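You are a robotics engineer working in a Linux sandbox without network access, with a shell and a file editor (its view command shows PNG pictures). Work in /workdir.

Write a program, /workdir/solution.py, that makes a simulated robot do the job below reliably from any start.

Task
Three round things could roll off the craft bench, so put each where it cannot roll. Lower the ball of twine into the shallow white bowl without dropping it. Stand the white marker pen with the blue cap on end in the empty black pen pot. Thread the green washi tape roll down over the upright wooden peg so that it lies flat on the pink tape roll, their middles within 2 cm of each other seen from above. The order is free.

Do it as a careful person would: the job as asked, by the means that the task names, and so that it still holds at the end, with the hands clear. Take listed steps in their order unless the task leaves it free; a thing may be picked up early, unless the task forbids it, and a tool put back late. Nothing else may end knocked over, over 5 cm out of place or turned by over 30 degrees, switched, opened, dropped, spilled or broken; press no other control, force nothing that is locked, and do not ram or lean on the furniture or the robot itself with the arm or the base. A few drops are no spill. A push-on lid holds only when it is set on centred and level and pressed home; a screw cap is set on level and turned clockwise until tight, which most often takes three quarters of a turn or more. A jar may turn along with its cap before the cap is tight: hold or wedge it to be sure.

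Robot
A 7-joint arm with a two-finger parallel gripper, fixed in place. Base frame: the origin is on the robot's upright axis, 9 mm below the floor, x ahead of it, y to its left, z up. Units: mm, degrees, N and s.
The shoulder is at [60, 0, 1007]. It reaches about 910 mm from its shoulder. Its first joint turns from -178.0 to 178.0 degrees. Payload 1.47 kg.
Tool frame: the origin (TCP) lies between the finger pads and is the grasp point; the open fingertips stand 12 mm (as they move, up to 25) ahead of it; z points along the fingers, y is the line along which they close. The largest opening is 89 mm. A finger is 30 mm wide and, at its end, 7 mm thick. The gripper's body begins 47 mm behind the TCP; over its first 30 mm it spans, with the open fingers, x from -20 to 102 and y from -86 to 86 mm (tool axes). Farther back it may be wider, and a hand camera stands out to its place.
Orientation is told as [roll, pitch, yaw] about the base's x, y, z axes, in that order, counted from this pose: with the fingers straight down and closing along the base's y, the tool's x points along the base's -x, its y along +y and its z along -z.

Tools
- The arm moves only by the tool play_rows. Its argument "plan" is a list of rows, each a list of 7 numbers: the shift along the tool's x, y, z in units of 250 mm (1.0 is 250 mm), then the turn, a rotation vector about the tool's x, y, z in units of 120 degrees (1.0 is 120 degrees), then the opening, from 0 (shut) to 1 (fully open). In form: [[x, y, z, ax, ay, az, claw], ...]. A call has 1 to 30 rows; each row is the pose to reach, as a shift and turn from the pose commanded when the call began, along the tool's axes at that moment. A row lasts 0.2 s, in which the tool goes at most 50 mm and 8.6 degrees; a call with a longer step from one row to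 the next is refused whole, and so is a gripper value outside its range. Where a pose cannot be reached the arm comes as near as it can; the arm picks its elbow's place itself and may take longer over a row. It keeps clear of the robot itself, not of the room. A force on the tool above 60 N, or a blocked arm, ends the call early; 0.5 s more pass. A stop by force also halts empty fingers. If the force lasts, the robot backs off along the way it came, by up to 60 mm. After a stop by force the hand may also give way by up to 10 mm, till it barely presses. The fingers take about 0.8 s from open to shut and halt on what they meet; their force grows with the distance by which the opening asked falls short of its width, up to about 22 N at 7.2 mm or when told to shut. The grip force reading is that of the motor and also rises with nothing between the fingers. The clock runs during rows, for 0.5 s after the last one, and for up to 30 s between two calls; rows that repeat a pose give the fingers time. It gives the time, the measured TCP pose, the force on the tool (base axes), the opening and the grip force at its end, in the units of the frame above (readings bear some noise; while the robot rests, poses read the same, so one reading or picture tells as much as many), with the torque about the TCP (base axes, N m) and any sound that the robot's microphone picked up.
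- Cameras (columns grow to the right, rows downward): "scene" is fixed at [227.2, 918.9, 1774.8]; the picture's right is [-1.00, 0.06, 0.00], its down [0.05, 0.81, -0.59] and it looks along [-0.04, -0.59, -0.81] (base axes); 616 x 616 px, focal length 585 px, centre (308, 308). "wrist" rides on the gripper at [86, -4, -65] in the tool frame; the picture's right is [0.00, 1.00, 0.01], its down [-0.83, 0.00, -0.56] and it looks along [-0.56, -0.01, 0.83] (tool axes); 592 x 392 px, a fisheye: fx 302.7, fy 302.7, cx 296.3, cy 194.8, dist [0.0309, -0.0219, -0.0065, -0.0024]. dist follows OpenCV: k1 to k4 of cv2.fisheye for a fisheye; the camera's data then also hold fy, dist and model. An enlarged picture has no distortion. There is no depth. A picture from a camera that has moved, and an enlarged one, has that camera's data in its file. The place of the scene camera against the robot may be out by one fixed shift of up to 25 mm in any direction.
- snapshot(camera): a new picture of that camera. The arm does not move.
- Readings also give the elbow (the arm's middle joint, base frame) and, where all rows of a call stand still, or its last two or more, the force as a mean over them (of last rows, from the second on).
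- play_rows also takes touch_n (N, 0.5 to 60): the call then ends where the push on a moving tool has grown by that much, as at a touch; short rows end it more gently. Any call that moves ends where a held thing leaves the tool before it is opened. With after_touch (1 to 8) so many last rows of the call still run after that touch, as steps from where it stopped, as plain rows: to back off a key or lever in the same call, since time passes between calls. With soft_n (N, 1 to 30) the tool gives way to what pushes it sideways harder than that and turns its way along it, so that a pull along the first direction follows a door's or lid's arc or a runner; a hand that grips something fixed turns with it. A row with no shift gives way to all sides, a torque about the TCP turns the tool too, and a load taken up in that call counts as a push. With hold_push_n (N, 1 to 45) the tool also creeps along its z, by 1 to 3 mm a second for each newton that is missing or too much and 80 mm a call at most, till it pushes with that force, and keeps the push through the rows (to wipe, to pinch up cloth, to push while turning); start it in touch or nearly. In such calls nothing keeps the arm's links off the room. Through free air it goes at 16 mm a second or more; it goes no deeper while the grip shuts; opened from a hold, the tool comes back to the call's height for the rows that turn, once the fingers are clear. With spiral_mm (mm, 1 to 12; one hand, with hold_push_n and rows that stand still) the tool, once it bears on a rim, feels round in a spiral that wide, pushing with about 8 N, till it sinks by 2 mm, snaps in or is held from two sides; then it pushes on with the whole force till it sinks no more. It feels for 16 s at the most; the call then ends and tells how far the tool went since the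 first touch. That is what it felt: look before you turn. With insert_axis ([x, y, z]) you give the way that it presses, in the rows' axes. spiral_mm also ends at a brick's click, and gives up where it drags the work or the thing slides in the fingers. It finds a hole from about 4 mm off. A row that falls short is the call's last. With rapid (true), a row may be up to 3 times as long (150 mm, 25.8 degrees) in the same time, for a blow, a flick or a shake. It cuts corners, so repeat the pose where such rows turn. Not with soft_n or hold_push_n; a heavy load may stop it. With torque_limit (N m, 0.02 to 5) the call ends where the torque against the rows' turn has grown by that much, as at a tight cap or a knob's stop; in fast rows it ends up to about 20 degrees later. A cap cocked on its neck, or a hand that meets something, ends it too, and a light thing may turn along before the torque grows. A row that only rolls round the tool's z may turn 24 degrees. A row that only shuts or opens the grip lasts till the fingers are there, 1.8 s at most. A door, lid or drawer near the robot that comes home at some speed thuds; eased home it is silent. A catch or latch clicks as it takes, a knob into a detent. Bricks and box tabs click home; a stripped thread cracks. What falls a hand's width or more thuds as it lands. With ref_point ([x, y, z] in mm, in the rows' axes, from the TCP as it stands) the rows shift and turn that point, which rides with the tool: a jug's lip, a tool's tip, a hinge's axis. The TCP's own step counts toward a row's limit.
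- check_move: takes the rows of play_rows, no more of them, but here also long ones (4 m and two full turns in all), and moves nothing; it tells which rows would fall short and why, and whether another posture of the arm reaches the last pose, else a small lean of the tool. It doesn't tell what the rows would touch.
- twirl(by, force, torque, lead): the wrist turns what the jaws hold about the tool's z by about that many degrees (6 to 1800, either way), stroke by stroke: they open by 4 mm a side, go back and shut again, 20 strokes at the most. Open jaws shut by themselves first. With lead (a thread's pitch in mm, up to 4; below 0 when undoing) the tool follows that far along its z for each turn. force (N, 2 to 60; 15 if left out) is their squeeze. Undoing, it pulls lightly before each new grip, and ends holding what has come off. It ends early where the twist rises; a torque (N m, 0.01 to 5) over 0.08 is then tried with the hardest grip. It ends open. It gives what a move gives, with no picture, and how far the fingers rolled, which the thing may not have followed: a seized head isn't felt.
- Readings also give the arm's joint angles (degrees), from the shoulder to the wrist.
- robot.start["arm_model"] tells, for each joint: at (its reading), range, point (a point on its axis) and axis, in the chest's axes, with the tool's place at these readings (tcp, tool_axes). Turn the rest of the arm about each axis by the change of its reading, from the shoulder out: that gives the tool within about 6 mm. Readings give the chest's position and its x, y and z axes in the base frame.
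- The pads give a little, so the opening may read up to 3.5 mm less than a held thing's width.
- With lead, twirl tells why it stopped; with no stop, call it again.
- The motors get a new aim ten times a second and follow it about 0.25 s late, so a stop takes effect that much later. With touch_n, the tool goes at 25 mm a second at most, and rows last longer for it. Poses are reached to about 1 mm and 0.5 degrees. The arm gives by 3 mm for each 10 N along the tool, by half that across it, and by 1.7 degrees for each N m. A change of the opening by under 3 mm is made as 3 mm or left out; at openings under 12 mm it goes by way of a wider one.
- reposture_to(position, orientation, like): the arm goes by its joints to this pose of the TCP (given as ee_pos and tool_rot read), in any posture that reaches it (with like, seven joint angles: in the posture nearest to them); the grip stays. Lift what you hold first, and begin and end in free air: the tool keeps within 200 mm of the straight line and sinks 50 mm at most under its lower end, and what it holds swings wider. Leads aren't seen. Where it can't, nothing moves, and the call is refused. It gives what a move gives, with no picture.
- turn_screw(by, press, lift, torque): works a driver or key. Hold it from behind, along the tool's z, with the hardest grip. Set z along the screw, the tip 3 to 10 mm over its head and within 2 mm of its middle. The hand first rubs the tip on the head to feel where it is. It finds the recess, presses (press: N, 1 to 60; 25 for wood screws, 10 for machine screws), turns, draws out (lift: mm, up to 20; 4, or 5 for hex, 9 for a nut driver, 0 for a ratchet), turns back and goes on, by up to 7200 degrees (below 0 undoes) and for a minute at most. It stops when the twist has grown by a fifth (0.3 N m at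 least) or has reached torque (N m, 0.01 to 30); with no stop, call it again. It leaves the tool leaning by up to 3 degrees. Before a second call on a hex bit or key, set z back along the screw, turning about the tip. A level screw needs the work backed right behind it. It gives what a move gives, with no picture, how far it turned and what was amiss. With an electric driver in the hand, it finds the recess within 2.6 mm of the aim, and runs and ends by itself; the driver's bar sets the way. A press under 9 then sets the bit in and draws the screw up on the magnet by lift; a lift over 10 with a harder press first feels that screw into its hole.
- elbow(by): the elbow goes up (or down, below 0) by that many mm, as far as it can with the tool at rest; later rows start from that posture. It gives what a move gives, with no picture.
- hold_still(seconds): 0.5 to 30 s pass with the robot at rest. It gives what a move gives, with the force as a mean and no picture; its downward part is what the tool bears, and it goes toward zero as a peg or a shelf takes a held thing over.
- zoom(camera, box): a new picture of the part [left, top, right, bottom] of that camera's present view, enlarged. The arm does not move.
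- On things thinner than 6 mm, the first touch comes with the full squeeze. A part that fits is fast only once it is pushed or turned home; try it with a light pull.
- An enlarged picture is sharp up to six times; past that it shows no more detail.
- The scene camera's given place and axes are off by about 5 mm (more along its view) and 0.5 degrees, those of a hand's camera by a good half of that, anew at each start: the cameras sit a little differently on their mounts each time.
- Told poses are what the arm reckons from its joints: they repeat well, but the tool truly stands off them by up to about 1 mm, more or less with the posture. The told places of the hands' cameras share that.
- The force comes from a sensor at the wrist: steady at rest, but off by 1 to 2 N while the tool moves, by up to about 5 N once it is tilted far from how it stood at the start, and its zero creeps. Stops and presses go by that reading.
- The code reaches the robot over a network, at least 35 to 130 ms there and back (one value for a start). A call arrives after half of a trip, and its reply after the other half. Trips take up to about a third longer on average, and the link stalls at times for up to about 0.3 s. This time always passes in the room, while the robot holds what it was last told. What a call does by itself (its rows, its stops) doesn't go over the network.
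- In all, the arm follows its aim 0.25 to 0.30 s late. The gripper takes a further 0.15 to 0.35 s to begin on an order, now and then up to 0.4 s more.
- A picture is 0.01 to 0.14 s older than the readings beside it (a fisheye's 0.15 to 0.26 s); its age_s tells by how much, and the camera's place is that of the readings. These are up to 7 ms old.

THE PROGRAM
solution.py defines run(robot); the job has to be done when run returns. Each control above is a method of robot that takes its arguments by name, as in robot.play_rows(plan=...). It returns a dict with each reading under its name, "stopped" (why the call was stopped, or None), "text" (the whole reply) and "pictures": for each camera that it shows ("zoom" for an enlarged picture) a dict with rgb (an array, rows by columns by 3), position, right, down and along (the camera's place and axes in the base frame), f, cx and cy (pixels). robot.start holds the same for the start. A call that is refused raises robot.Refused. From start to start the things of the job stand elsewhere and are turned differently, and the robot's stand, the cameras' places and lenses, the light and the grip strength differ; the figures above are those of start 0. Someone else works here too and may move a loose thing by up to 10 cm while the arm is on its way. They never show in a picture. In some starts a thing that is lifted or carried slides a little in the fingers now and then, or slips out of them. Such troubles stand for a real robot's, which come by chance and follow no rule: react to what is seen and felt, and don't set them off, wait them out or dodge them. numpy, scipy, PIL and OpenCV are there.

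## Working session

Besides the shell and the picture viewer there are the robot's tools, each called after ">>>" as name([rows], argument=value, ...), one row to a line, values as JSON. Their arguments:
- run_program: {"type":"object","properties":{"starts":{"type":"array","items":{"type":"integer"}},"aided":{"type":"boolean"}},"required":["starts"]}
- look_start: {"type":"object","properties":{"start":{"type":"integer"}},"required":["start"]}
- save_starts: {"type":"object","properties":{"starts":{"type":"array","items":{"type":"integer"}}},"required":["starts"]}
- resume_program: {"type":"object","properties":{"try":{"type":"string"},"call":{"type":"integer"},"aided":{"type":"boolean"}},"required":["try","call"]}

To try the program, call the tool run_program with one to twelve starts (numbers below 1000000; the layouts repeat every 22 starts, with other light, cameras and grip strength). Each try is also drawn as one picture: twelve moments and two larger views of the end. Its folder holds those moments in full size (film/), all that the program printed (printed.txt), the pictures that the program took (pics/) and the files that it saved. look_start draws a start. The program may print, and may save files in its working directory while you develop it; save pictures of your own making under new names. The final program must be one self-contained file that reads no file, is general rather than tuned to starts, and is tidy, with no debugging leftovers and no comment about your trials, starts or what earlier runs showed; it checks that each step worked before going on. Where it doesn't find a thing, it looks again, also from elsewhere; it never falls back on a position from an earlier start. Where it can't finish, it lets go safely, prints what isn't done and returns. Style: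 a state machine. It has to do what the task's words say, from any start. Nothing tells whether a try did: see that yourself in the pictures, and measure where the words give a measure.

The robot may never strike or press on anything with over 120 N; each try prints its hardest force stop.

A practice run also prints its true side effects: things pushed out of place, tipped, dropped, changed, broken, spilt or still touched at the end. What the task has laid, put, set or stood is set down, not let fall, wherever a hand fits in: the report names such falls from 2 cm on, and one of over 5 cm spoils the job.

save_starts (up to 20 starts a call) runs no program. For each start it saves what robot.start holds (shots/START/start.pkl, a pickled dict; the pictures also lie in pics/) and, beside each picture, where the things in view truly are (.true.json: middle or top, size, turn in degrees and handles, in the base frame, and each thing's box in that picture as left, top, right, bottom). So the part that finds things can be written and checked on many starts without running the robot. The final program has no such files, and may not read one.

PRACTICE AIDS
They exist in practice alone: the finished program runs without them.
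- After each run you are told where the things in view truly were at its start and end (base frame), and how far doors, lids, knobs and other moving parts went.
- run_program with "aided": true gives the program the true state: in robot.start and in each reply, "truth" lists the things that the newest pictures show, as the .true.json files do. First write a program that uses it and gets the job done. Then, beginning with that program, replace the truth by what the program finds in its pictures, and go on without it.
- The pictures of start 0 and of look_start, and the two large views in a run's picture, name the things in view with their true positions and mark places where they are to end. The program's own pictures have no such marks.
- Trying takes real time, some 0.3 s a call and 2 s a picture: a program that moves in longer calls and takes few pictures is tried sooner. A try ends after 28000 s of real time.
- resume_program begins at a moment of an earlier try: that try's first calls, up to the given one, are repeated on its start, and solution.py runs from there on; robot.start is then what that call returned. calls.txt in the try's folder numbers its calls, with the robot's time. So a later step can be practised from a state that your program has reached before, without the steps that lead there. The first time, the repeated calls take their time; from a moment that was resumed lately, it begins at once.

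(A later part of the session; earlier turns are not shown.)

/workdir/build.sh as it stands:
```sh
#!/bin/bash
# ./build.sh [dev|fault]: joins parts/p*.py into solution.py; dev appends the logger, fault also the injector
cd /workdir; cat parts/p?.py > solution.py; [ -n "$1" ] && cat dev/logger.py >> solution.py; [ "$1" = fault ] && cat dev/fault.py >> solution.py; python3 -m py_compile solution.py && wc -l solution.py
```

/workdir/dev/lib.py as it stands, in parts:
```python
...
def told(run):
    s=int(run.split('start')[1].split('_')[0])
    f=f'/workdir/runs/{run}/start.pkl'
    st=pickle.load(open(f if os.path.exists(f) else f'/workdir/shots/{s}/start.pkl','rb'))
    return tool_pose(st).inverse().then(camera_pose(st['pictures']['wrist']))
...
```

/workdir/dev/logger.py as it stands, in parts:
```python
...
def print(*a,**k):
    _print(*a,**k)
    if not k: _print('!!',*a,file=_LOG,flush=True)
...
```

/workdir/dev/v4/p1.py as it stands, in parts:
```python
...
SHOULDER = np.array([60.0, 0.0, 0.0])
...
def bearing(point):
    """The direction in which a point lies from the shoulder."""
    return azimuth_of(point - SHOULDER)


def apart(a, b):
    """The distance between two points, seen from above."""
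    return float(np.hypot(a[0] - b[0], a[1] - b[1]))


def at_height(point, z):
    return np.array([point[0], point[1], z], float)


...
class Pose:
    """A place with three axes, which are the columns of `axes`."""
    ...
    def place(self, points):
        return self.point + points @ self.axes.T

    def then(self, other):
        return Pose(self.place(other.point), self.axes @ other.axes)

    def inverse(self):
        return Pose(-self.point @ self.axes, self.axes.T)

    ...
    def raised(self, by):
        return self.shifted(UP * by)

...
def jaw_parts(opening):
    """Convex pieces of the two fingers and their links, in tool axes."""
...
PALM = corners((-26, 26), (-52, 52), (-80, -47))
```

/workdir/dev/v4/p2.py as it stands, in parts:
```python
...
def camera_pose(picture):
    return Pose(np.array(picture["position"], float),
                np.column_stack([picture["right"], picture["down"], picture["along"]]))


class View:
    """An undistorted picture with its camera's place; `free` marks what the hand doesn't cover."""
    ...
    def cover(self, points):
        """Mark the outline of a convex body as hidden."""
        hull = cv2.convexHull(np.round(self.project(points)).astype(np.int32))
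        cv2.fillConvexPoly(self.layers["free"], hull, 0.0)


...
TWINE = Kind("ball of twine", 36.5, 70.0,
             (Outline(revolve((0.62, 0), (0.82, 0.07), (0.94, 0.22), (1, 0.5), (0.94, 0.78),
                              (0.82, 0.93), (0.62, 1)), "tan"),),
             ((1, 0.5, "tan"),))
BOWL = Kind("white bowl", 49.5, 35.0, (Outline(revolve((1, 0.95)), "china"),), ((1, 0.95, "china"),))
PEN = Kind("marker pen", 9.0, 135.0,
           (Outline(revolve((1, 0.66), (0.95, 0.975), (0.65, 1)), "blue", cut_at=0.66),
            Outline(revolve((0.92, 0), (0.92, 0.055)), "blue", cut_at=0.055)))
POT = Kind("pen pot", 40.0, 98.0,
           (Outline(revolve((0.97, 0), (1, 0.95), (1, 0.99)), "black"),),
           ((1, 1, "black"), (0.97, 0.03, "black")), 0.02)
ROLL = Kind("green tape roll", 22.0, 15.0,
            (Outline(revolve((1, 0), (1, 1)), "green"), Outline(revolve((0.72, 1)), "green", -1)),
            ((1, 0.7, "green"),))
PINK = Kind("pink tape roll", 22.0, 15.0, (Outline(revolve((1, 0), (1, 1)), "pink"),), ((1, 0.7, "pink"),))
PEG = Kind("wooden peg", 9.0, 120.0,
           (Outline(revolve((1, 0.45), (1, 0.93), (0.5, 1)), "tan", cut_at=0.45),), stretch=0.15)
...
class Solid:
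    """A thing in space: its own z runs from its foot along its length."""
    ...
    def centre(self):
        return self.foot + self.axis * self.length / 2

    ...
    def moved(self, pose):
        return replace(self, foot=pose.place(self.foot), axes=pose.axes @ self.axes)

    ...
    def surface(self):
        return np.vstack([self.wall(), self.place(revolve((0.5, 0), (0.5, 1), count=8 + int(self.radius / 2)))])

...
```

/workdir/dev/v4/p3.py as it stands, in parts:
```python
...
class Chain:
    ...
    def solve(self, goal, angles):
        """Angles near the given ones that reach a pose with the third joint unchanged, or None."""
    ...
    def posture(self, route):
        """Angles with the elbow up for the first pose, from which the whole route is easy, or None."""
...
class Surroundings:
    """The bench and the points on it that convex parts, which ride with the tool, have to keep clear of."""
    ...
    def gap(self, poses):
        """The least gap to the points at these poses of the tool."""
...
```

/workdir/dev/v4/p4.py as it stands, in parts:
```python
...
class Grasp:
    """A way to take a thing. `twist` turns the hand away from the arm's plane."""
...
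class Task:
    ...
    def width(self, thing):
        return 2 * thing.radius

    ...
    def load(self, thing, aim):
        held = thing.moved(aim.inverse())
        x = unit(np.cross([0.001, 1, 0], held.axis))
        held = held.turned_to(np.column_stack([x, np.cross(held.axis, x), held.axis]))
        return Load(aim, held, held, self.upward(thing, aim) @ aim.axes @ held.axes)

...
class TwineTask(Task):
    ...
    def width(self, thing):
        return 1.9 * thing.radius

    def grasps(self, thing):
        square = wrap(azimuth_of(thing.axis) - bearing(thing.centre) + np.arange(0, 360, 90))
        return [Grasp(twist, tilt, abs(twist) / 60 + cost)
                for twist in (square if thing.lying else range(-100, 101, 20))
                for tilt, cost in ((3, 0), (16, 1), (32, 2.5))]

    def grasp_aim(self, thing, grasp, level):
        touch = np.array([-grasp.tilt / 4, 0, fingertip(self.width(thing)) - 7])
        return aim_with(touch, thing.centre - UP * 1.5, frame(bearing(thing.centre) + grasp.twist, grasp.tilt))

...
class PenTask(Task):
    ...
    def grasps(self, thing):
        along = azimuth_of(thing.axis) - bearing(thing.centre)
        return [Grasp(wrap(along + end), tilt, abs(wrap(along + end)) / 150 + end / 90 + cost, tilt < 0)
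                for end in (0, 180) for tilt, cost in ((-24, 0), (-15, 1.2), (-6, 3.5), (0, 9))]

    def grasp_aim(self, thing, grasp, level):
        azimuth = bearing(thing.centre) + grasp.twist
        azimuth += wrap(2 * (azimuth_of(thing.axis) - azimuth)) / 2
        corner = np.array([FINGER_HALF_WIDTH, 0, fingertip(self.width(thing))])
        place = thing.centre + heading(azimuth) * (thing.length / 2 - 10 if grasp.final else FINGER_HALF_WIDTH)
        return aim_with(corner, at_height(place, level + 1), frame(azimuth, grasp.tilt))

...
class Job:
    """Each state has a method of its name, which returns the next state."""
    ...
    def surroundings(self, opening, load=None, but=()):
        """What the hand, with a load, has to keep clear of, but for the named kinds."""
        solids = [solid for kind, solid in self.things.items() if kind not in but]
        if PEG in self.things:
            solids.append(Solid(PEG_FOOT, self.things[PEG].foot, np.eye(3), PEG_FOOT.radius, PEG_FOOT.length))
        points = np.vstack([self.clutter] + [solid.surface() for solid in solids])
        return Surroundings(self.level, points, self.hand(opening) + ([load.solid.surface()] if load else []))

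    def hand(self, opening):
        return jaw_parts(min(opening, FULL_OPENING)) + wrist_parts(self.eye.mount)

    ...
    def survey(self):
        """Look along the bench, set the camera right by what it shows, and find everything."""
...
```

>>> run_program(starts=[561011,572012,583013,594014,605015,616016,627017,638018,649019,660020,671021])

```text
start 561011: the program ran to its end; ended at 209 s after 164 calls; force stops 0; side effects: none; picture: runs/031_start561011/film.png
truly, at the start (base frame, mm): ball of twine middle [591.0, 299.0, 826.0], turned -76.0 degrees; bead dish middle [729.0, 102.0, 809.0], turned 152.0 degrees; marker pen middle [412.0, 234.0, 799.0], turned -45.0 degrees; pen pot middle [326.0, 685.0, 838.0], turned -169.0 degrees; washi tape roll middle [261.0, 490.0, 798.0], turned -13.0 degrees; washi tape roll middle [423.0, 557.0, 810.0], turned 14.0 degrees; tape peg stand middle [426.0, 555.0, 849.0], turned -39.0 degrees
truly, at the end (base frame, mm): ball of twine middle [727.0, 100.0, 833.0], turned -67.0 degrees; bead dish middle [728.0, 101.0, 809.0], turned 152.0 degrees; marker pen middle [324.0, 691.0, 859.0], turned 47.0 degrees; pen pot middle [326.0, 685.0, 838.0], turned -169.0 degrees; washi tape roll middle [426.0, 556.0, 825.0], turned 6.0 degrees; washi tape roll middle [423.0, 557.0, 810.0], turned 14.0 degrees; red blending brush middle [815.0, 230.0, 831.0], turned -46.0 degrees; blue blending brush middle [735.0, 269.0, 831.0], turned -14.0 degrees; green card middle [888.0, 158.0, 791.0], turned -55.0 degrees; folded card front middle [992.0, 28.0, 820.0], turned to 31.0 degrees (shut 0.0, open 180.0); folded card middle [997.0, 22.0, 791.0], turned -50.0 degrees; green blending brush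 middle [809.0, 329.0, 831.0], turned -23.0 degrees; end of the washi roll middle [682.0, 340.0, 798.0], turned -52.0 degrees; washi tape roll middle [690.0, 367.0, 798.0], turned -52.0 degrees; gift tag middle [943.0, 287.0, 791.0], turned 32.0 degrees
truly, parts that move: folded card front turns from 0 (shut) to 180 (open) degrees: 31 at the start, 31 to 31 on the way, 31 at the end; red ink pad lid turns from 0 (shut) to 178 (open) degrees: -0 at the start, -0 to -0 on the way, -0 at the end; blue ink pad lid turns from 0 (shut) to 178 (open) degrees: -0 at the start, -0 to -0 on the way, -0 at the end
ball of twine: in its place
green tape roll: in its place
marker pen: in its place

start 572012: the program ran to its end; ended at 225 s after 171 calls; force stops 0; side effects: none; picture: runs/031_start572012/film.png
truly, at the start (base frame, mm): ball of twine middle [582.0, 297.0, 768.0], turned 1.0 degrees; bead dish middle [685.0, 64.0, 753.0], turned -157.0 degrees; marker pen middle [286.0, 412.0, 745.0], turned -19.0 degrees; pen pot middle [242.0, 707.0, 783.0], turned -23.0 degrees; washi tape roll middle [493.0, 417.0, 743.0], turned 176.0 degrees; washi tape roll middle [426.0, 501.0, 754.0], turned 119.0 degrees; tape peg stand middle [428.0, 497.0, 791.0], turned -31.0 degrees; blue blending brush middle [694.0, 241.0, 773.0], turned -44.0 degrees; end of the washi roll middle [673.0, 326.0, 743.0], turned -49.0 degrees; washi tape roll middle [680.0, 351.0, 743.0], turned -49.0 degrees; red blending brush middle [725.0, 180.0, 773.0], turned -43.0 degrees; damask stencil middle [592.0, 542.0, 736.0], turned -66.0 degrees
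truly, at the end (base frame, mm): ball of twine middle [683.0, 63.0, 775.0], turned -3.0 degrees; bead dish middle [684.0, 64.0, 753.0], turned -157.0 degrees; marker pen middle [239.0, 714.0, 804.0], turned 80.0 degrees; pen pot middle [242.0, 707.0, 783.0], turned -23.0 degrees; washi tape roll middle [428.0, 496.0, 768.0], turned 126.0 degrees; washi tape roll middle [426.0, 501.0, 754.0], turned 119.0 degrees; red blending brush middle [725.0, 180.0, 773.0], turned -43.0 degrees; blue blending brush middle [694.0, 241.0, 773.0], turned -44.0 degrees; green card middle [868.0, 168.0, 736.0], turned -52.0 degrees; folded card front middle [966.0, 53.0, 762.0], turned to 31.0 degrees (shut 0.0, open 180.0); end of the washi roll middle [673.0, 326.0, 743.0], turned -49.0 degrees; folded card middle [971.0, 48.0, 736.0], turned -47.0 degrees; green blending brush middle [842.0, 286.0, 773.0], turned -77.0 degrees; washi tape roll middle [680.0, 351.0, 743.0], turned -49.0 degrees
truly, parts that move: folded card front turns from 0 (shut) to 180 (open) degrees: 31 at the start, 31 to 31 on the way, 31 at the end; blue ink pad lid turns from 0 (shut) to 178 (open) degrees: -0 at the start, -0 to -0 on the way, -0 at the end; red ink pad lid turns from 0 (shut) to 178 (open) degrees: -0 at the start, -0 to -0 on the way, -0 at the end; pink finished card front turns from 0 (shut) to 180 (open) degrees: 7 at the start, 7 to 7 on the way, 7 at the end; cream finished card front turns from 0 (shut) to 180 (open) degrees: 7 at the start, 7 to 7 on the way, 7 at the end; green finished card front turns from 0 (shut) to 180 (open) degrees: 7 at the start, 7 to 7 on the way, 7 at the end; tape runner roller turns from 0 (shut) to 360 (open) degrees: -0 at the start, -0 to -0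 on the way, -0 at the end
ball of twine: in its place
green tape roll: in its place
marker pen: in its place

start 583013: the program ran to its end; ended at 258 s after 229 calls; force stops 0; side effects: none; picture: runs/031_start583013/film.png
truly, at the start (base frame, mm): ball of twine middle [566.0, 234.0, 758.0], turned 147.0 degrees; bead dish middle [685.0, 155.0, 743.0], turned 64.0 degrees; marker pen middle [424.0, 392.0, 736.0], turned -4.0 degrees; pen pot middle [289.0, 581.0, 776.0], turned 10.0 degrees; washi tape roll middle [430.0, 628.0, 734.0], turned 101.0 degrees; washi tape roll middle [437.0, 544.0, 746.0], turned -28.0 degrees
truly, at the end (base frame, mm): ball of twine middle [685.0, 154.0, 764.0], turned -179.0 degrees; bead dish middle [685.0, 154.0, 743.0], turned 66.0 degrees; marker pen middle [288.0, 583.0, 799.0], turned 43.0 degrees; pen pot middle [289.0, 581.0, 776.0], turned 10.0 degrees; washi tape roll middle [430.0, 628.0, 734.0], turned 101.0 degrees; washi tape roll middle [437.0, 544.0, 746.0], turned -28.0 degrees; blue blending brush middle [737.0, 261.0, 764.0], turned -101.0 degrees; red blending brush middle [811.0, 241.0, 764.0], turned -37.0 degrees; green card middle [881.0, 202.0, 728.0], turned -54.0 degrees; end of the washi roll middle [689.0, 366.0, 735.0], turned -51.0 degrees; folded card front middle [977.0, 85.0, 754.0], turned to 31.0 degrees (shut 0.0, open 180.0); washi tape roll middle [696.0, 390.0, 734.0], turned -51.0 degrees; folded card middle [982.0, 79.0, 728.0], turned -49.0 degrees; green blending brush middle [857.0, 366.0, 764.0], turned -8.0 degrees; gift tag middle [929.0, 321.0, 728.0], turned 33.0 degrees
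truly, parts that move: folded card front turns from 0 (shut) to 180 (open) degrees: 31 at the start, 31 to 31 on the way, 31 at the end; blue ink pad lid turns from 0 (shut) to 178 (open) degrees: -0 at the start, -0 to -0 on the way, -0 at the end; red ink pad lid turns from 0 (shut) to 178 (open) degrees: -0 at the start, -0 to -0 on the way, -0 at the end
APPROACH: there is no clear way to take the green tape roll
APPROACH: there is no clear way to take the green tape roll
APPROACH: there is no clear way to take the green tape roll
APPROACH: there is no clear way to take the green tape roll
APPROACH: there is no clear way to take the green tape roll
APPROACH: there is no clear way to take the green tape roll
APPROACH: there is no clear way to take the green tape roll
APPROACH: there is no clear way to take the green tape roll
ball of twine: in its place
marker pen: in its place
green tape roll: NOT DONE

start 594014: the program ran to its end; ended at 239 s after 184 calls; force stops 0; side effects: none; picture: runs/031_start594014/film.png
truly, at the start (base frame, mm): ball of twine middle [654.0, 165.0, 789.0], turned 115.0 degrees; bead dish middle [749.0, 68.0, 774.0], turned -49.0 degrees; marker pen middle [326.0, 356.0, 766.0], turned -38.0 degrees; pen pot middle [206.0, 518.0, 803.0], turned 46.0 degrees; washi tape roll middle [452.0, 313.0, 765.0], turned -78.0 degrees; washi tape roll middle [341.0, 525.0, 777.0], turned -177.0 degrees
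truly, at the end (base frame, mm): ball of twine middle [747.0, 64.0, 796.0], turned 109.0 degrees; bead dish middle [748.0, 65.0, 774.0], turned -52.0 degrees; marker pen middle [205.0, 526.0, 824.0], turned 46.0 degrees; pen pot middle [206.0, 518.0, 803.0], turned 46.0 degrees; washi tape roll middle [347.0, 524.0, 792.0], turned -25.0 degrees; washi tape roll middle [341.0, 525.0, 777.0], turned -177.0 degrees; red blending brush middle [747.0, 229.0, 796.0], turned 15.0 degrees; folded card front middle [940.0, 93.0, 785.0], turned to 31.0 degrees (shut 0.0, open 180.0); folded card middle [943.0, 86.0, 758.0], turned -65.0 degrees; blue blending brush middle [708.0, 303.0, 796.0], turned -81.0 degrees; green card middle [844.0, 248.0, 758.0], turned -44.0 degrees; green blending brush middle [780.0, 321.0, 796.0], turned -45.0 degrees
truly, parts that move: folded card front turns from 0 (shut) to 180 (open) degrees: 31 at the start, 31 to 31 on the way, 31 at the end; blue ink pad lid turns from 0 (shut) to 178 (open) degrees: -0 at the start, -0 to -0 on the way, -0 at the end; red ink pad lid turns from 0 (shut) to 178 (open) degrees: -0 at the start, -0 to -0 on the way, -0 at the end
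APPROACH: the ball of twine is no longer where it was
ball of twine: in its place
green tape roll: in its place
marker pen: in its place

start 605015: the program ran to its end; ended at 230 s after 183 calls; force stops 0; side effects: none; picture: runs/031_start605015/film.png
truly, at the start (base frame, mm): ball of twine middle [592.0, 225.0, 861.0], turned -11.0 degrees; bead dish middle [525.0, 53.0, 844.0], turned -150.0 degrees; marker pen middle [424.0, 283.0, 835.0], turned -87.0 degrees; pen pot middle [159.0, 640.0, 875.0], turned 54.0 degrees; washi tape roll middle [276.0, 307.0, 834.0], turned -74.0 degrees; washi tape roll middle [384.0, 481.0, 846.0], turned -106.0 degrees; tape peg stand middle [383.0, 479.0, 891.0], turned -45.0 degrees
truly, at the end (base frame, mm): ball of twine middle [523.0, 54.0, 868.0], turned -37.0 degrees; bead dish middle [525.0, 54.0, 844.0], turned -150.0 degrees; marker pen middle [158.0, 641.0, 898.0], turned 79.0 degrees; pen pot middle [159.0, 640.0, 875.0], turned 54.0 degrees; washi tape roll middle [382.0, 478.0, 862.0], turned -12.0 degrees; washi tape roll middle [384.0, 481.0, 846.0], turned -106.0 degrees; blue blending brush middle [724.0, 172.0, 867.0], turned -77.0 degrees; end of the washi roll middle [657.0, 286.0, 834.0], turned -50.0 degrees
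truly, parts that move: blue ink pad lid turns from 0 (shut) to 178 (open) degrees: -0 at the start, -0 to -0 on the way, -0 at the end; red ink pad lid turns from 0 (shut) to 178 (open) degrees: -0 at the start, -0 to -0 on the way, -0 at the end
APPROACH: the ball of twine is no longer where it was
ball of twine: in its place
green tape roll: in its place
marker pen: in its place

start 616016: the program ran to its end; ended at 221 s after 180 calls; force stops 0; side effects: none; picture: runs/031_start616016/film.png
truly, at the start (base frame, mm): ball of twine middle [473.0, 483.0, 746.0], turned 64.0 degrees; bead dish middle [632.0, 146.0, 732.0], turned 102.0 degrees; marker pen middle [410.0, 356.0, 725.0], turned -172.0 degrees; pen pot middle [128.0, 581.0, 764.0], turned 128.0 degrees; washi tape roll middle [277.0, 503.0, 723.0], turned 21.0 degrees; washi tape roll middle [347.0, 568.0, 734.0], turned -138.0 degrees; tape peg stand middle [346.0, 565.0, 775.0], turned -27.0 degrees; end of the washi roll middle [627.0, 418.0, 723.0], turned -41.0 degrees; washi tape roll middle [630.0, 442.0, 723.0], turned -41.0 degrees; red blending brush middle [697.0, 281.0, 752.0], turned -46.0 degrees
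truly, at the end (base frame, mm): ball of twine middle [630.0, 145.0, 752.0], turned 27.0 degrees; bead dish middle [631.0, 145.0, 732.0], turned 102.0 degrees; marker pen middle [128.0, 578.0, 786.0], turned 4.0 degrees; pen pot middle [128.0, 581.0, 764.0], turned 128.0 degrees; washi tape roll middle [347.0, 565.0, 748.0], turned 18.0 degrees; washi tape roll middle [347.0, 568.0, 734.0], turned -138.0 degrees; red blending brush middle [697.0, 281.0, 752.0], turned -46.0 degrees; green card middle [841.0, 290.0, 716.0], turned -44.0 degrees; blue blending brush middle [741.0, 401.0, 752.0], turned -27.0 degrees; end of the washi roll middle [627.0, 418.0, 723.0], turned -41.0 degrees; folded card front middle [954.0, 191.0, 742.0], turned to 31.0 degrees (shut 0.0, open 180.0); green blending brush middle [815.0, 388.0, 752.0], turned -25.0 degrees; washi tape roll middle [630.0, 442.0, 723.0], turned -41.0 degrees
truly, parts that move: folded card front turns from 0 (shut) to 180 (open) degrees: 31 at the start, 31 to 31 on the way, 31 at the end; blue ink pad lid turns from 0 (shut) to 178 (open) degrees: -0 at the start, -0 to -0 on the way, -0 at the end; red ink pad lid turns from 0 (shut) to 178 (open) degrees: -0 at the start, -0 to -0 on the way, -0 at the end
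APPROACH: the marker pen is no longer where it was
ball of twine: in its place
green tape roll: in its place
marker pen: in its place

start 627017: the program ran to its end; ended at 231 s after 168 calls; force stops 0; side effects: none; picture: runs/031_start627017/film.png
truly, at the start (base frame, mm): ball of twine middle [383.0, 380.0, 874.0], turned -40.0 degrees; bead dish middle [797.0, 72.0, 856.0], turned 86.0 degrees; marker pen middle [207.0, 520.0, 845.0], turned -168.0 degrees; pen pot middle [24.0, 730.0, 886.0], turned -20.0 degrees; washi tape roll middle [534.0, 337.0, 844.0], turned 44.0 degrees; washi tape roll middle [328.0, 627.0, 857.0], turned 154.0 degrees
truly, at the end (base frame, mm): ball of twine middle [795.0, 72.0, 881.0], turned -84.0 degrees; bead dish middle [796.0, 72.0, 856.0], turned 86.0 degrees; marker pen middle [18.0, 736.0, 908.0], turned 97.0 degrees; pen pot middle [24.0, 730.0, 886.0], turned -20.0 degrees; washi tape roll middle [332.0, 628.0, 873.0], turned 125.0 degrees; washi tape roll middle [326.0, 626.0, 857.0], turned 154.0 degrees; red blending brush middle [733.0, 329.0, 879.0], turned -23.0 degrees; folded card front middle [1028.0, 187.0, 867.0], turned to 31.0 degrees (shut 0.0, open 180.0); green card middle [897.0, 302.0, 837.0], turned -44.0 degrees; folded card middle [1035.0, 182.0, 837.0], turned -39.0 degrees; green blending brush middle [788.0, 377.0, 879.0], turned -50.0 degrees
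truly, parts that move: folded card front turns from 0 (shut) to 180 (open) degrees: 31 at the start, 31 to 31 on the way, 31 at the end; blue ink pad lid turns from 0 (shut) to 178 (open) degrees: -0 at the start, -0 to -0 on the way, -0 at the end; red ink pad lid turns from 0 (shut) to 178 (open) degrees: -0 at the start, -0 to -0 on the way, -0 at the end
ball of twine: in its place
green tape roll: in its place
marker pen: in its place

start 638018: the program ran to its end; ended at 213 s after 165 calls; force stops 0; side effects: none; picture: runs/031_start638018/film.png
truly, at the start (base frame, mm): ball of twine middle [474.0, 485.0, 787.0], turned 160.0 degrees; bead dish middle [695.0, 177.0, 772.0], turned -21.0 degrees; marker pen middle [285.0, 493.0, 763.0], turned 81.0 degrees; pen pot middle [-8.0, 815.0, 800.0], turned -71.0 degrees; washi tape roll middle [323.0, 386.0, 762.0], turned 154.0 degrees; washi tape roll middle [282.0, 635.0, 774.0], turned 28.0 degrees; end of the washi roll middle [586.0, 486.0, 763.0], turned -40.0 degrees; washi tape roll middle [589.0, 512.0, 762.0], turned -40.0 degrees; red blending brush middle [697.0, 354.0, 794.0], turned -18.0 degrees; blue blending brush middle [669.0, 469.0, 794.0], turned 8.0 degrees
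truly, at the end (base frame, mm): ball of twine middle [691.0, 176.0, 793.0], turned 126.0 degrees; bead dish middle [692.0, 176.0, 772.0], turned -21.0 degrees; marker pen middle [-8.0, 815.0, 821.0], turned 114.0 degrees; pen pot middle [-8.0, 815.0, 800.0], turned -71.0 degrees; washi tape roll middle [286.0, 632.0, 788.0], turned 169.0 degrees; washi tape roll middle [282.0, 635.0, 774.0], turned 28.0 degrees; red blending brush middle [697.0, 354.0, 794.0], turned -18.0 degrees; folded card front middle [934.0, 251.0, 783.0], turned to 31.0 degrees (shut 0.0, open 180.0); green card middle [813.0, 354.0, 755.0], turned -43.0 degrees; folded card middle [940.0, 246.0, 755.0], turned -38.0 degrees; green blending brush middle [753.0, 441.0, 794.0], turned -70.0 degrees; blue blending brush middle [669.0, 469.0, 794.0], turned 8.0 degrees
truly, parts that move: folded card front turns from 0 (shut) to 180 (open) degrees: 31 at the start, 31 to 31 on the way, 31 at the end; blue ink pad lid turns from 0 (shut) to 178 (open) degrees: -0 at the start, -0 to -0 on the way, -0 at the end; red ink pad lid turns from 0 (shut) to 178 (open) degrees: -0 at the start, -0 to -0 on the way, -0 at the end; die press cover plate turns from 0 (shut) to 112 (open) degrees: -0 at the start, -0 to -0 on the way, -0 at the end; die press carriage slides from 0 (shut) to 254 (open) mm: 0 at the start, 0 to 0 on the way, 0 at the end
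ball of twine: in its place
green tape roll: in its place
marker pen: in its place

start 649019: the program ran to its end; ended at 289 s after 240 calls; force stops 0; side effects: none; picture: runs/031_start649019/film.png
truly, at the start (base frame, mm): ball of twine middle [548.0, 250.0, 864.0], turned -161.0 degrees; bead dish middle [709.0, 120.0, 846.0], turned 70.0 degrees; marker pen middle [564.0, 448.0, 836.0], turned -43.0 degrees; pen pot middle [307.0, 690.0, 877.0], turned -179.0 degrees; washi tape roll middle [269.0, 498.0, 835.0], turned 20.0 degrees; washi tape roll middle [383.0, 594.0, 848.0], turned -73.0 degrees
truly, at the end (base frame, mm): ball of twine middle [707.0, 120.0, 871.0], turned -178.0 degrees; bead dish middle [709.0, 120.0, 846.0], turned 70.0 degrees; marker pen middle [517.0, 528.0, 836.0], turned -42.0 degrees; pen pot middle [307.0, 690.0, 877.0], turned -179.0 degrees; washi tape roll middle [384.0, 590.0, 864.0], turned 13.0 degrees; washi tape roll middle [383.0, 594.0, 848.0], turned -73.0 degrees; red blending brush middle [807.0, 274.0, 868.0], turned 1.0 degrees; blue blending brush middle [745.0, 355.0, 868.0], turned -55.0 degrees; green card middle [926.0, 251.0, 827.0], turned -47.0 degrees; end of the washi roll middle [689.0, 410.0, 835.0], turned -44.0 degrees; folded card front middle [1049.0, 131.0, 857.0], turned to 31.0 degrees (shut 0.0, open 180.0)
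truly, parts that move: folded card front turns from 0 (shut) to 180 (open) degrees: 31 at the start, 31 to 31 on the way, 31 at the end; blue ink pad lid turns from 0 (shut) to 178 (open) degrees: -0 at the start, -0 to -0 on the way, -0 at the end; red ink pad lid turns from 0 (shut) to 178 (open) degrees: -0 at the start, -0 to -0 on the way, -0 at the end
APPROACH: the marker pen is no longer where it was
APPROACH: there is no clear way to take the marker pen
APPROACH: there is no clear way to take the marker pen
APPROACH: there is no clear way to take the marker pen
APPROACH: there is no clear way to take the marker pen
APPROACH: there is no clear way to take the marker pen
APPROACH: there is no clear way to take the marker pen
APPROACH: there is no clear way to take the marker pen
ball of twine: in its place
green tape roll: in its place
marker pen: NOT DONE

start 660020: the program ran to its end; ended at 212 s after 162 calls; force stops 0; side effects: none; picture: runs/031_start660020/film.png
truly, at the start (base frame, mm): ball of twine middle [611.0, 140.0, 751.0], turned -30.0 degrees; bead dish middle [760.0, 26.0, 735.0], turned -76.0 degrees; marker pen middle [460.0, 371.0, 725.0], turned -102.0 degrees; pen pot middle [263.0, 659.0, 760.0], turned -57.0 degrees; washi tape roll middle [568.0, 413.0, 725.0], turned -71.0 degrees; washi tape roll middle [437.0, 537.0, 736.0], turned 30.0 degrees
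truly, at the end (base frame, mm): ball of twine middle [756.0, 27.0, 758.0], turned -42.0 degrees; bead dish middle [758.0, 27.0, 735.0], turned -77.0 degrees; marker pen middle [261.0, 661.0, 779.0], turned 74.0 degrees; pen pot middle [263.0, 659.0, 760.0], turned -57.0 degrees; washi tape roll middle [438.0, 532.0, 750.0], turned -26.0 degrees; washi tape roll middle [437.0, 537.0, 736.0], turned 30.0 degrees; folded card front middle [1001.0, 112.0, 744.0], turned to 31.0 degrees (shut 0.0, open 180.0); green card middle [900.0, 222.0, 718.0], turned -50.0 degrees; folded card middle [1006.0, 106.0, 718.0], turned -45.0 degrees; blue blending brush middle [751.0, 306.0, 754.0], turned -53.0 degrees; red blending brush middle [850.0, 297.0, 754.0], turned -102.0 degrees
truly, parts that move: folded card front turns from 0 (shut) to 180 (open) degrees: 31 at the start, 31 to 31 on the way, 31 at the end; blue ink pad lid turns from 0 (shut) to 178 (open) degrees: -0 at the start, -0 to -0 on the way, -0 at the end; red ink pad lid turns from 0 (shut) to 178 (open) degrees: -0 at the start, -0 to -0 on the way, -0 at the end; tape runner roller turns from 0 (shut) to 360 (open) degrees: -0 at the start, -0 to -0 on the way, -0 at the end; tape runner cover turns from 0 (shut) to 150 (open) degrees: 0 at the start, 0 to 0 on the way, 0 at the end
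ball of twine: in its place
green tape roll: in its place
marker pen: in its place

start 671021: the program ran to its end; ended at 231 s after 172 calls; force stops 0; side effects: none; picture: runs/031_start671021/film.png
truly, at the start (base frame, mm): ball of twine middle [394.0, 349.0, 770.0], turned -159.0 degrees; bead dish middle [690.0, 98.0, 755.0], turned -168.0 degrees; marker pen middle [205.0, 449.0, 747.0], turned -144.0 degrees; pen pot middle [77.0, 542.0, 784.0], turned 66.0 degrees; washi tape roll middle [311.0, 394.0, 746.0], turned -32.0 degrees; washi tape roll middle [262.0, 590.0, 757.0], turned 153.0 degrees; blue blending brush middle [609.0, 404.0, 776.0], turned -23.0 degrees; red blending brush middle [619.0, 316.0, 776.0], turned -45.0 degrees; end of the washi roll middle [549.0, 461.0, 746.0], turned -40.0 degrees; washi tape roll middle [551.0, 486.0, 746.0], turned -40.0 degrees; tape peg stand middle [265.0, 589.0, 794.0], turned -27.0 degrees; washi tape strip middle [679.0, 519.0, 756.0], turned -9.0 degrees
truly, at the end (base frame, mm): ball of twine middle [687.0, 98.0, 776.0], turned -157.0 degrees; bead dish middle [687.0, 97.0, 755.0], turned -167.0 degrees; marker pen middle [79.0, 544.0, 805.0], turned 109.0 degrees; pen pot middle [77.0, 542.0, 784.0], turned 66.0 degrees; washi tape roll middle [266.0, 589.0, 771.0], turned 41.0 degrees; washi tape roll middle [262.0, 590.0, 757.0], turned 153.0 degrees; red blending brush middle [619.0, 316.0, 776.0], turned -45.0 degrees; folded card front middle [892.0, 236.0, 766.0], turned to 31.0 degrees (shut 0.0, open 180.0); folded card middle [898.0, 231.0, 739.0], turned -38.0 degrees; green card middle [773.0, 335.0, 739.0], turned -43.0 degrees
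truly, parts that move: folded card front turns from 0 (shut) to 180 (open) degrees: 31 at the start, 31 to 31 on the way, 31 at the end; blue ink pad lid turns from 0 (shut) to 178 (open) degrees: -0 at the start, -0 to -0 on the way, -0 at the end; red ink pad lid turns from 0 (shut) to 178 (open) degrees: -0 at the start, -0 to -0 on the way, -0 at the end
ball of twine: in its place
green tape roll: in its place
marker pen: in its place
```

```bash
cd /workdir && cat >> dev/logger.py <<'E'
_pg=Job.plan_grasp
def _plan_grasp(self):
    try: return _pg(self)
    except Hitch:
        _pk.dump(dict(level=self.level,clutter=self.clutter,spots=self.bench_spots,task=self.task.kind.name,mount=(self.eye.mount.point,self.eye.mount.axes),things={k.name:(s.foot,s.axes,s.radius,s.length) for k,s in self.things.items()}),open('noway.pkl','wb')); raise
Job.plan_grasp=_plan_grasp
E
./build.sh dev; ls runs/031_start583013/film | tail -3; python3 - <<'E'
import cv2,numpy as np,glob
ims=[]
for s in (583013,649019):
    fs=sorted(glob.glob(f'/workdir/runs/031_start{s}/pics/*zoom.png'))
    f=sorted(glob.glob(f'/workdir/runs/031_start{s}/film/*.png'))
    ims.append(cv2.resize(cv2.imread(f[11]),(616,616)))
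cv2.imwrite('/workdir/view/f.png',np.hstack(ims))
E
grep "plan_grasp" runs/024_start1003/log.txt
```

```text
1623 solution.py
09_196s.png
10_229s.png
11_258s.png
    plan_grasp Grasp(twist=0, tilt=3, cost=0.0, final=True)
    plan_grasp Grasp(twist=0, tilt=12, cost=6.0, final=False)
    plan_grasp Grasp(twist=30, tilt=46, cost=0.5, final=True)
    plan_grasp Grasp(twist=-51.2092301083909, tilt=-24, cost=0.34139486738927266, final=True)
```

View /workdir/view/f.png

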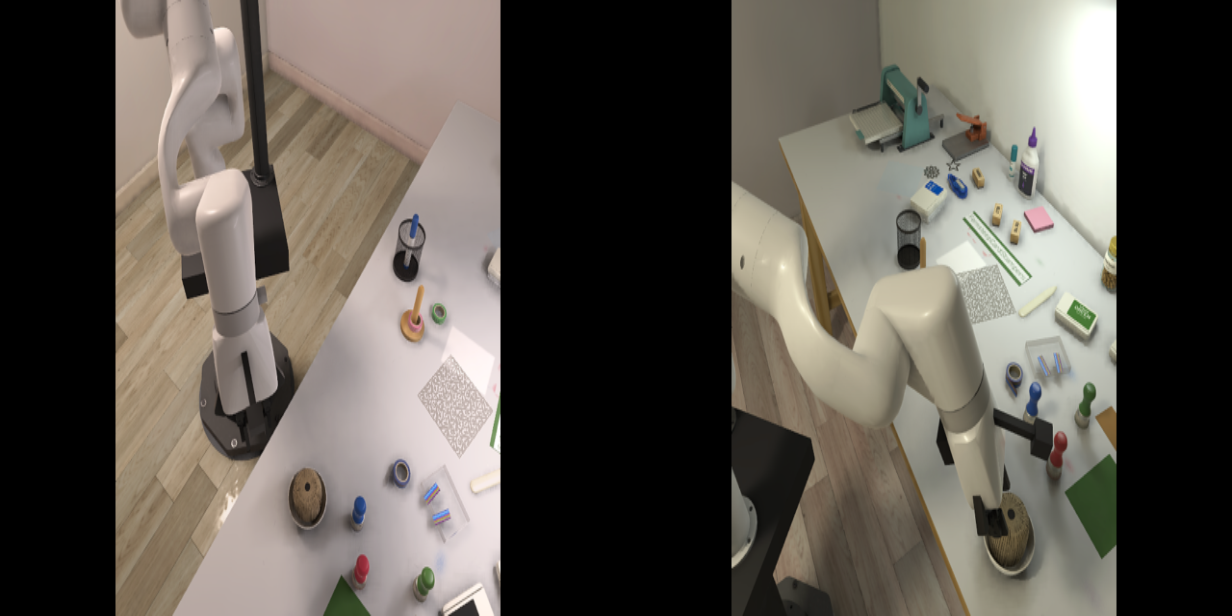

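>>> run_program(starts=[583013,649019])

```text
start 583013: the program ran to its end; ended at 275 s after 246 calls; force stops 0; side effects: none; picture: runs/032_start583013/film.png
truly, at the start (base frame, mm): ball of twine middle [566.0, 234.0, 758.0], turned 147.0 degrees; bead dish middle [685.0, 155.0, 743.0], turned 64.0 degrees; marker pen middle [424.0, 392.0, 736.0], turned -4.0 degrees; pen pot middle [289.0, 581.0, 776.0], turned 10.0 degrees; washi tape roll middle [430.0, 628.0, 734.0], turned 101.0 degrees; washi tape roll middle [437.0, 544.0, 746.0], turned -28.0 degrees
truly, at the end (base frame, mm): ball of twine middle [685.0, 155.0, 764.0], turned -179.0 degrees; bead dish middle [685.0, 154.0, 743.0], turned 65.0 degrees; marker pen middle [290.0, 582.0, 799.0], turned 43.0 degrees; pen pot middle [289.0, 581.0, 776.0], turned 10.0 degrees; washi tape roll middle [430.0, 628.0, 734.0], turned 101.0 degrees; washi tape roll middle [437.0, 544.0, 746.0], turned -28.0 degrees; blue blending brush middle [737.0, 261.0, 764.0], turned -101.0 degrees; red blending brush middle [811.0, 241.0, 764.0], turned -37.0 degrees; green card middle [881.0, 202.0, 728.0], turned -54.0 degrees; end of the washi roll middle [689.0, 366.0, 735.0], turned -51.0 degrees; folded card front middle [977.0, 85.0, 754.0], turned to 31.0 degrees (shut 0.0, open 180.0); washi tape roll middle [696.0, 390.0, 734.0], turned -51.0 degrees; folded card middle [982.0, 79.0, 728.0], turned -49.0 degrees; green blending brush middle [857.0, 366.0, 764.0], turned -8.0 degrees; gift tag middle [929.0, 321.0, 728.0], turned 33.0 degrees
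truly, parts that move: folded card front turns from 0 (shut) to 180 (open) degrees: 31 at the start, 31 to 31 on the way, 31 at the end; blue ink pad lid turns from 0 (shut) to 178 (open) degrees: -0 at the start, -0 to -0 on the way, -0 at the end; red ink pad lid turns from 0 (shut) to 178 (open) degrees: -0 at the start, -0 to -0 on the way, -0 at the end
APPROACH: the ball of twine is no longer where it was
APPROACH: there is no clear way to take the green tape roll
APPROACH: there is no clear way to take the green tape roll
APPROACH: there is no clear way to take the green tape roll
APPROACH: there is no clear way to take the green tape roll
APPROACH: there is no clear way to take the green tape roll
APPROACH: there is no clear way to take the green tape roll
APPROACH: there is no clear way to take the green tape roll
APPROACH: there is no clear way to take the green tape roll
ball of twine: in its place
marker pen: in its place
green tape roll: NOT DONE

start 649019: the program ran to its end; ended at 225 s after 170 calls; force stops 0; side effects: none; picture: runs/032_start649019/film.png
truly, at the start (base frame, mm): ball of twine middle [548.0, 250.0, 864.0], turned -161.0 degrees; bead dish middle [709.0, 120.0, 846.0], turned 70.0 degrees; marker pen middle [564.0, 448.0, 836.0], turned -43.0 degrees; pen pot middle [307.0, 690.0, 877.0], turned -179.0 degrees; washi tape roll middle [269.0, 498.0, 835.0], turned 20.0 degrees; washi tape roll middle [383.0, 594.0, 848.0], turned -73.0 degrees
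truly, at the end (base frame, mm): ball of twine middle [707.0, 121.0, 871.0], turned -178.0 degrees; bead dish middle [709.0, 120.0, 846.0], turned 70.0 degrees; marker pen middle [308.0, 694.0, 900.0], turned 91.0 degrees; pen pot middle [307.0, 690.0, 877.0], turned -179.0 degrees; washi tape roll middle [383.0, 586.0, 864.0], turned 99.0 degrees; washi tape roll middle [389.0, 585.0, 848.0], turned -94.0 degrees; red blending brush middle [807.0, 274.0, 868.0], turned 1.0 degrees; blue blending brush middle [745.0, 355.0, 868.0], turned -55.0 degrees; green card middle [926.0, 251.0, 827.0], turned -47.0 degrees; end of the washi roll middle [689.0, 410.0, 835.0], turned -44.0 degrees; folded card front middle [1049.0, 131.0, 857.0], turned to 31.0 degrees (shut 0.0, open 180.0)
truly, parts that move: folded card front turns from 0 (shut) to 180 (open) degrees: 31 at the start, 31 to 31 on the way, 31 at the end; blue ink pad lid turns from 0 (shut) to 178 (open) degrees: -0 at the start, -0 to -0 on the way, -0 at the end; red ink pad lid turns from 0 (shut) to 178 (open) degrees: -0 at the start, -0 to -0 on the way, -0 at the end
ball of twine: in its place
green tape roll: in its place
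marker pen: in its place
```

```bash
cd /workdir && cp runs/032_start583013/noway.pkl dev/noway13.pkl && cat > dev/noway.py <<'E'
import sys,pickle,glob
exec(''.join(open(f).read() for f in sorted(glob.glob('/workdir/parts/p*.py'))))
np.set_printoptions(precision=0,suppress=True,linewidth=250)
KINDS={k.name:k for k in (TWINE,BOWL,ROLL,PEG,PEN,POT,PINK)}
class R: start=pickle.load(open('/workdir/runs/032_start583013/start.pkl','rb')); Refused=KeyError
D=pickle.load(open(sys.argv[1],'rb')); j=Job(R); j.level=D['level']; j.clutter=D['clutter']; j.bench_spots=D['spots']; j.eye.mount=Pose(*D['mount'])
j.things={KINDS[k]:Solid(KINDS[k],*v,1) for k,v in D['things'].items()}; j.task=task=next(t for t in j.tasks if t.kind.name==D['task']); th=j.things[task.kind]
if __name__=='__main__':
    print(apart(th.centre,SHOULDER),j.level,'clutter near',(np.linalg.norm(j.clutter[:,:2]-th.centre[:2],axis=1)<200).sum())
    around=j.surroundings(task.width(th)+task.spare,but=(task.kind,))
    for g in task.grasps(th):
        aim=task.grasp_aim(th,g,j.level); gap=around.gap(aim.raised(r) for r in (0,25,50,90)); ch=j.arm.chain
        if gap>-8:
            ch.STRETCHED=0; q=ch.solve(aim,[bearing(aim.point),30,0,90,0,50,-g.twist]); ch.STRETCHED=42
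            print(round(g.twist),g.tilt,'gap %.0f'%gap,ch.posture([aim.raised(task.hover),aim]),q)
E
python3 dev/noway.py dev/noway13.pkl | grep -v "None None"
```

```text
728.9247811718351 725.8842594747039 clutter near 1572
0 12 gap -5 [60. 54.  0. 67.  0. 47.  0.] [60. 59.  0. 67.  0. 43. -0.]
-30 28 gap -8 [ 62.  48.   0.  83. -32.  29.  58.] [ 61.  53.   0.  81. -35.  25.  61.]
30 12 gap -2 [ 58.  56.   0.  63.   8.  51. -36.] [ 58.  60.   0.  63.   9.  47. -37.]
-45 28 gap -5 [ 64.  51.   0.  76. -34.  39.  74.] [ 64.  56.   0.  75. -37.  36.  77.]
45 12 gap -5 [ 57.  58.   0.  58.  11.  55. -53.] [ 57.  63.   0.  58.  11.  51. -54.]
-60 28 gap -3 [ 66.  56.   0.  65. -33.  52.  86.] [ 66.  61.   0.  64. -35.  49.  88.]
-60 12 gap -7 [ 63.  62.   0.  51. -12.  62.  68.] [ 63.  66.   0.  51. -13.  58.  69.]
-75 28 gap -3 [ 68.  65.   0.  48. -31.  67.  95.] [ 68.  69.   0.  47. -31.  63.  97.]
-75 12 gap -3 None [ 63.  72.   0.  40. -13.  66.  84.]
75 46 gap -2 None [  47.   73.    0.   45.   50.   69. -110.]
75 28 gap -8 [ 51.  65.   0.  48.  31.  67. -95.] [ 52.  69.   0.  47.  31.  63. -97.]
```

```bash
cd /workdir && cat > /tmp/n2.py <<'E'
import sys; sys.argv=['','/workdir/dev/noway13.pkl']; __name__='x'
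exec(open('/workdir/dev/noway.py').read().replace("exec(''.join","__name__='__main__'\nexec(''.join").split("if __name__==")[0])
C=j.clutter; near=C[np.linalg.norm(C[:,:2]-th.centre[:2],axis=1)<200]
im=np.full((900,900,3),255,np.uint8)
P=lambda p:(int(p[0]*0.9+50),int(850-p[1]*0.9))
for p in sorted(C,key=lambda p:p[2]): cv2.circle(im,P(p),3,(0,int(255-2*(p[2]-j.level)),255),-1)
for k,s in j.things.items(): cv2.circle(im,P(s.centre),int(s.radius*.9),(255,0,0),1)
cv2.circle(im,P(SHOULDER),8,(0,0,0),-1); cv2.imwrite('/workdir/view/f.png',im)
for cl in (C,C[:0]):
  j.clutter=cl
  for tw,ti in ((0,12),(30,12),(-45,28),(-60,28),(0,0),(30,0),(-30,0),(15,12)):
    aim=task.grasp_aim(th,Grasp(tw,ti,0,False),j.level); su=j.surroundings(70,but=(task.kind,))
    print(tw,ti,np.array([Surroundings(j.level,su.points,[p]).gap(aim.raised(r) for r in (0,25,50,90)) for p in j.hand(task.width(th)+task.spare)]),j.arm.chain.posture([aim.raised(45),aim]))
E
python3 /tmp/n2.py
```

```text
0 12 [100. 100.  22.  19.  24.   8.  -5.  24.  27.  70.] [60. 54.  0. 67.  0. 47.  0.]
30 12 [ 28.  33.  10.  37. 100.  14.  -2.   3. 100.  89.] [ 58.  56.   0.  63.   8.  51. -36.]
-45 28 [100. 100. 100.  -1.   4.  -5.  -3.   1.  46.  14.] [ 64.  51.   0.  76. -34.  39.  74.]
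-60 28 [100. 100. 100.  -3.   1.  -1.   1.   3.  39.  19.] [ 66.  56.   0.  65. -33.  52.  86.]
0 0 [100. 100.  24.  19.  26.  21.   9.  24.  21. 100.] None
30 0 [ 28.  33.  23.  36. 100.  23.  11.  24. 100. 100.] None
-30 0 [100. 100. 100.   6.   7.   9.  -3.  29.  -5. 100.] None
15 12 [ 37. 100.  14.  28.  33.  10.  -2.   4. 100.  77.] [ 59.  55.   0.  66.   4.  48. -18.]
0 12 [100. 100.  39.  22.  30.  30.  14.  24. 100.  70.] [60. 54.  0. 67.  0. 47.  0.]
30 12 [ 37. 100.  23.  37. 100.  40.  29.   3. 100.  89.] [ 58.  56.   0.  63.   8.  51. -36.]
-45 28 [100. 100. 100.  11.   5.   5.  26.   1. 100.  14.] [ 64.  51.   0.  76. -34.  39.  74.]
-60 28 [100. 100. 100.  12.   7.  17.  20.   3. 100.  19.] [ 66.  56.   0.  65. -33.  52.  86.]
0 0 [100. 100.  68.  20.  28.  35.  36.  24. 100. 100.] None
30 0 [ 37. 100.  24.  36. 100.  39. 100.  24. 100. 100.] None
-30 0 [100. 100. 100.   8.   7.  17.  21. 100. 100. 100.] None
15 12 [100. 100.  23.  32. 100.  35.  24.   4. 100.  77.] [ 59.  55.   0.  66.   4.  48. -18.]
```

View /workdir/view/f.png

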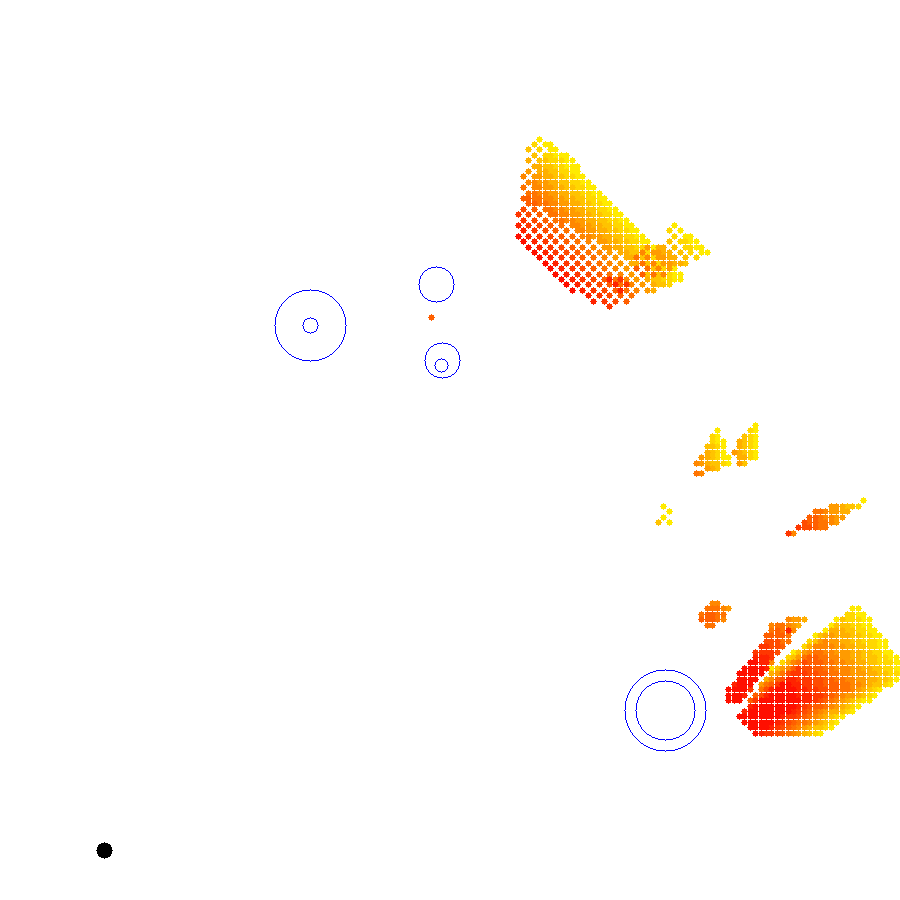

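```bash
cd /workdir && cat > dev/resurvey.py <<'E'
import json,pickle,glob,re,os,sys
os.environ['OMP_NUM_THREADS']='1'; os.environ['OPENBLAS_NUM_THREADS']='1'
exec(''.join(open(f).read() for f in sorted(glob.glob('/workdir/parts/p*.py'))))
np.set_printoptions(precision=0,suppress=True,linewidth=250)
def load_views(d,told):
    out=[]
    for f in sorted(glob.glob(d+'/pics/*zoom.png')):
        p=json.load(open(f[:-3]+'json')); out.append((f,p))
    return out
def mk(f,p,told,white=None,op=89):
    p=dict(p,rgb=cv2.imread(f)[:,:,::-1].copy()); v=View(p,camera_pose(p).then(told.inverse()),white)
    for q in jaw_parts(op)+[PALM]: v.cover(v.tool.place(q))
    return v
def job_of(d,startfile=None):
    class R: start=pickle.load(open(startfile or d+'/start.pkl','rb')); Refused=KeyError
    j=Job(R); L=load_views(d,None); n=next(i for i,(f,p) in enumerate(L) if abs(p['f']-L[0][1]['f'])>1)
    V=sorted((mk(f,p,j.eye.told_mount) for f,p in L[:n]),key=lambda v:bearing(v.camera.point))
    j.sweep=lambda *a:V; j.arm.grip=lambda *a:None; j.survey(); j.V=V; j.L=L[n:]
    return j
def draw(j,C):
    im=np.full((900,900,3),255,np.uint8); P=lambda p:(int(p[0]*0.8+80),int(790-p[1]*0.8))
    for p in sorted(C,key=lambda p:p[2]): cv2.circle(im,P(p),3,(0,int(255-2*(p[2]-j.level)),255),-1)
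    for k,s in j.things.items(): cv2.polylines(im,[cv2.convexHull(np.array([P(p) for p in s.surface()]))],True,(255,0,0),2)
    return im
def why(j,task):
    th=j.things[task.kind]; j.task=task; around=j.surroundings(task.width(th)+task.spare,but=(task.kind,)); ch=j.arm.chain
    for g in task.grasps(th):
        aim=task.grasp_aim(th,g,j.level); gap=around.gap(aim.raised(r) for r in (0,25,50,90))
        ch.STRETCHED=0; q=ch.solve(aim,[bearing(aim.point),30,0,90,0,50,-g.twist]); del ch.STRETCHED
        print(round(g.twist),g.tilt,'gap %.0f'%gap,ch.posture([aim.raised(task.hover),aim]),q)
E
cat > /tmp/n3.py <<'E'
exec(open('/workdir/dev/resurvey.py').read())
j=job_of('runs/031_start649019','runs/032_start649019/start.pkl')
p=j.things[PEN]; j.things[PEN]=p.moved(Pose(at_height(np.array([517,528,0])-p.centre,0),np.eye(3)))
print(apart(j.things[PEN].centre,SHOULDER),j.level); why(j,j.tasks[2]); j.clutter=j.clutter[:0]; why(j,j.tasks[2])
E
python3 /tmp/n3.py
```

```text
698.3072389715002 828.1707047524243
-92 -24 gap 19 None [37. 61.  0. 43. 24. 81. 75.]
-92 -15 gap 34 None [40. 58.  0. 48. 15. 76. 80.]
-92 -6 gap 51 None [43. 56.  0. 51.  6. 74. 85.]
-92 0 gap 70 None [49. 56.  0. 51.  0. 73. 92.]
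88 -24 gap -7 None None
88 -15 gap 15 None [ 58.  63.   0.  38. -15.  82. -76.]
88 -6 gap 27 None [ 55.  59.   0.  46.  -6.  76. -80.]
88 0 gap 32 None [ 49.  56.   0.  51.   0.  73. -88.]
-92 -24 gap 91 None [37. 61.  0. 43. 24. 81. 75.]
-92 -15 gap 96 None [40. 58.  0. 48. 15. 76. 80.]
-92 -6 gap 100 None [43. 56.  0. 51.  6. 74. 85.]
-92 0 gap 72 None [49. 56.  0. 51.  0. 73. 92.]
88 -24 gap -7 None None
88 -15 gap 15 None [ 58.  63.   0.  38. -15.  82. -76.]
88 -6 gap 27 None [ 55.  59.   0.  46.  -6.  76. -80.]
88 0 gap 32 None [ 49.  56.   0.  51.   0.  73. -88.]
```

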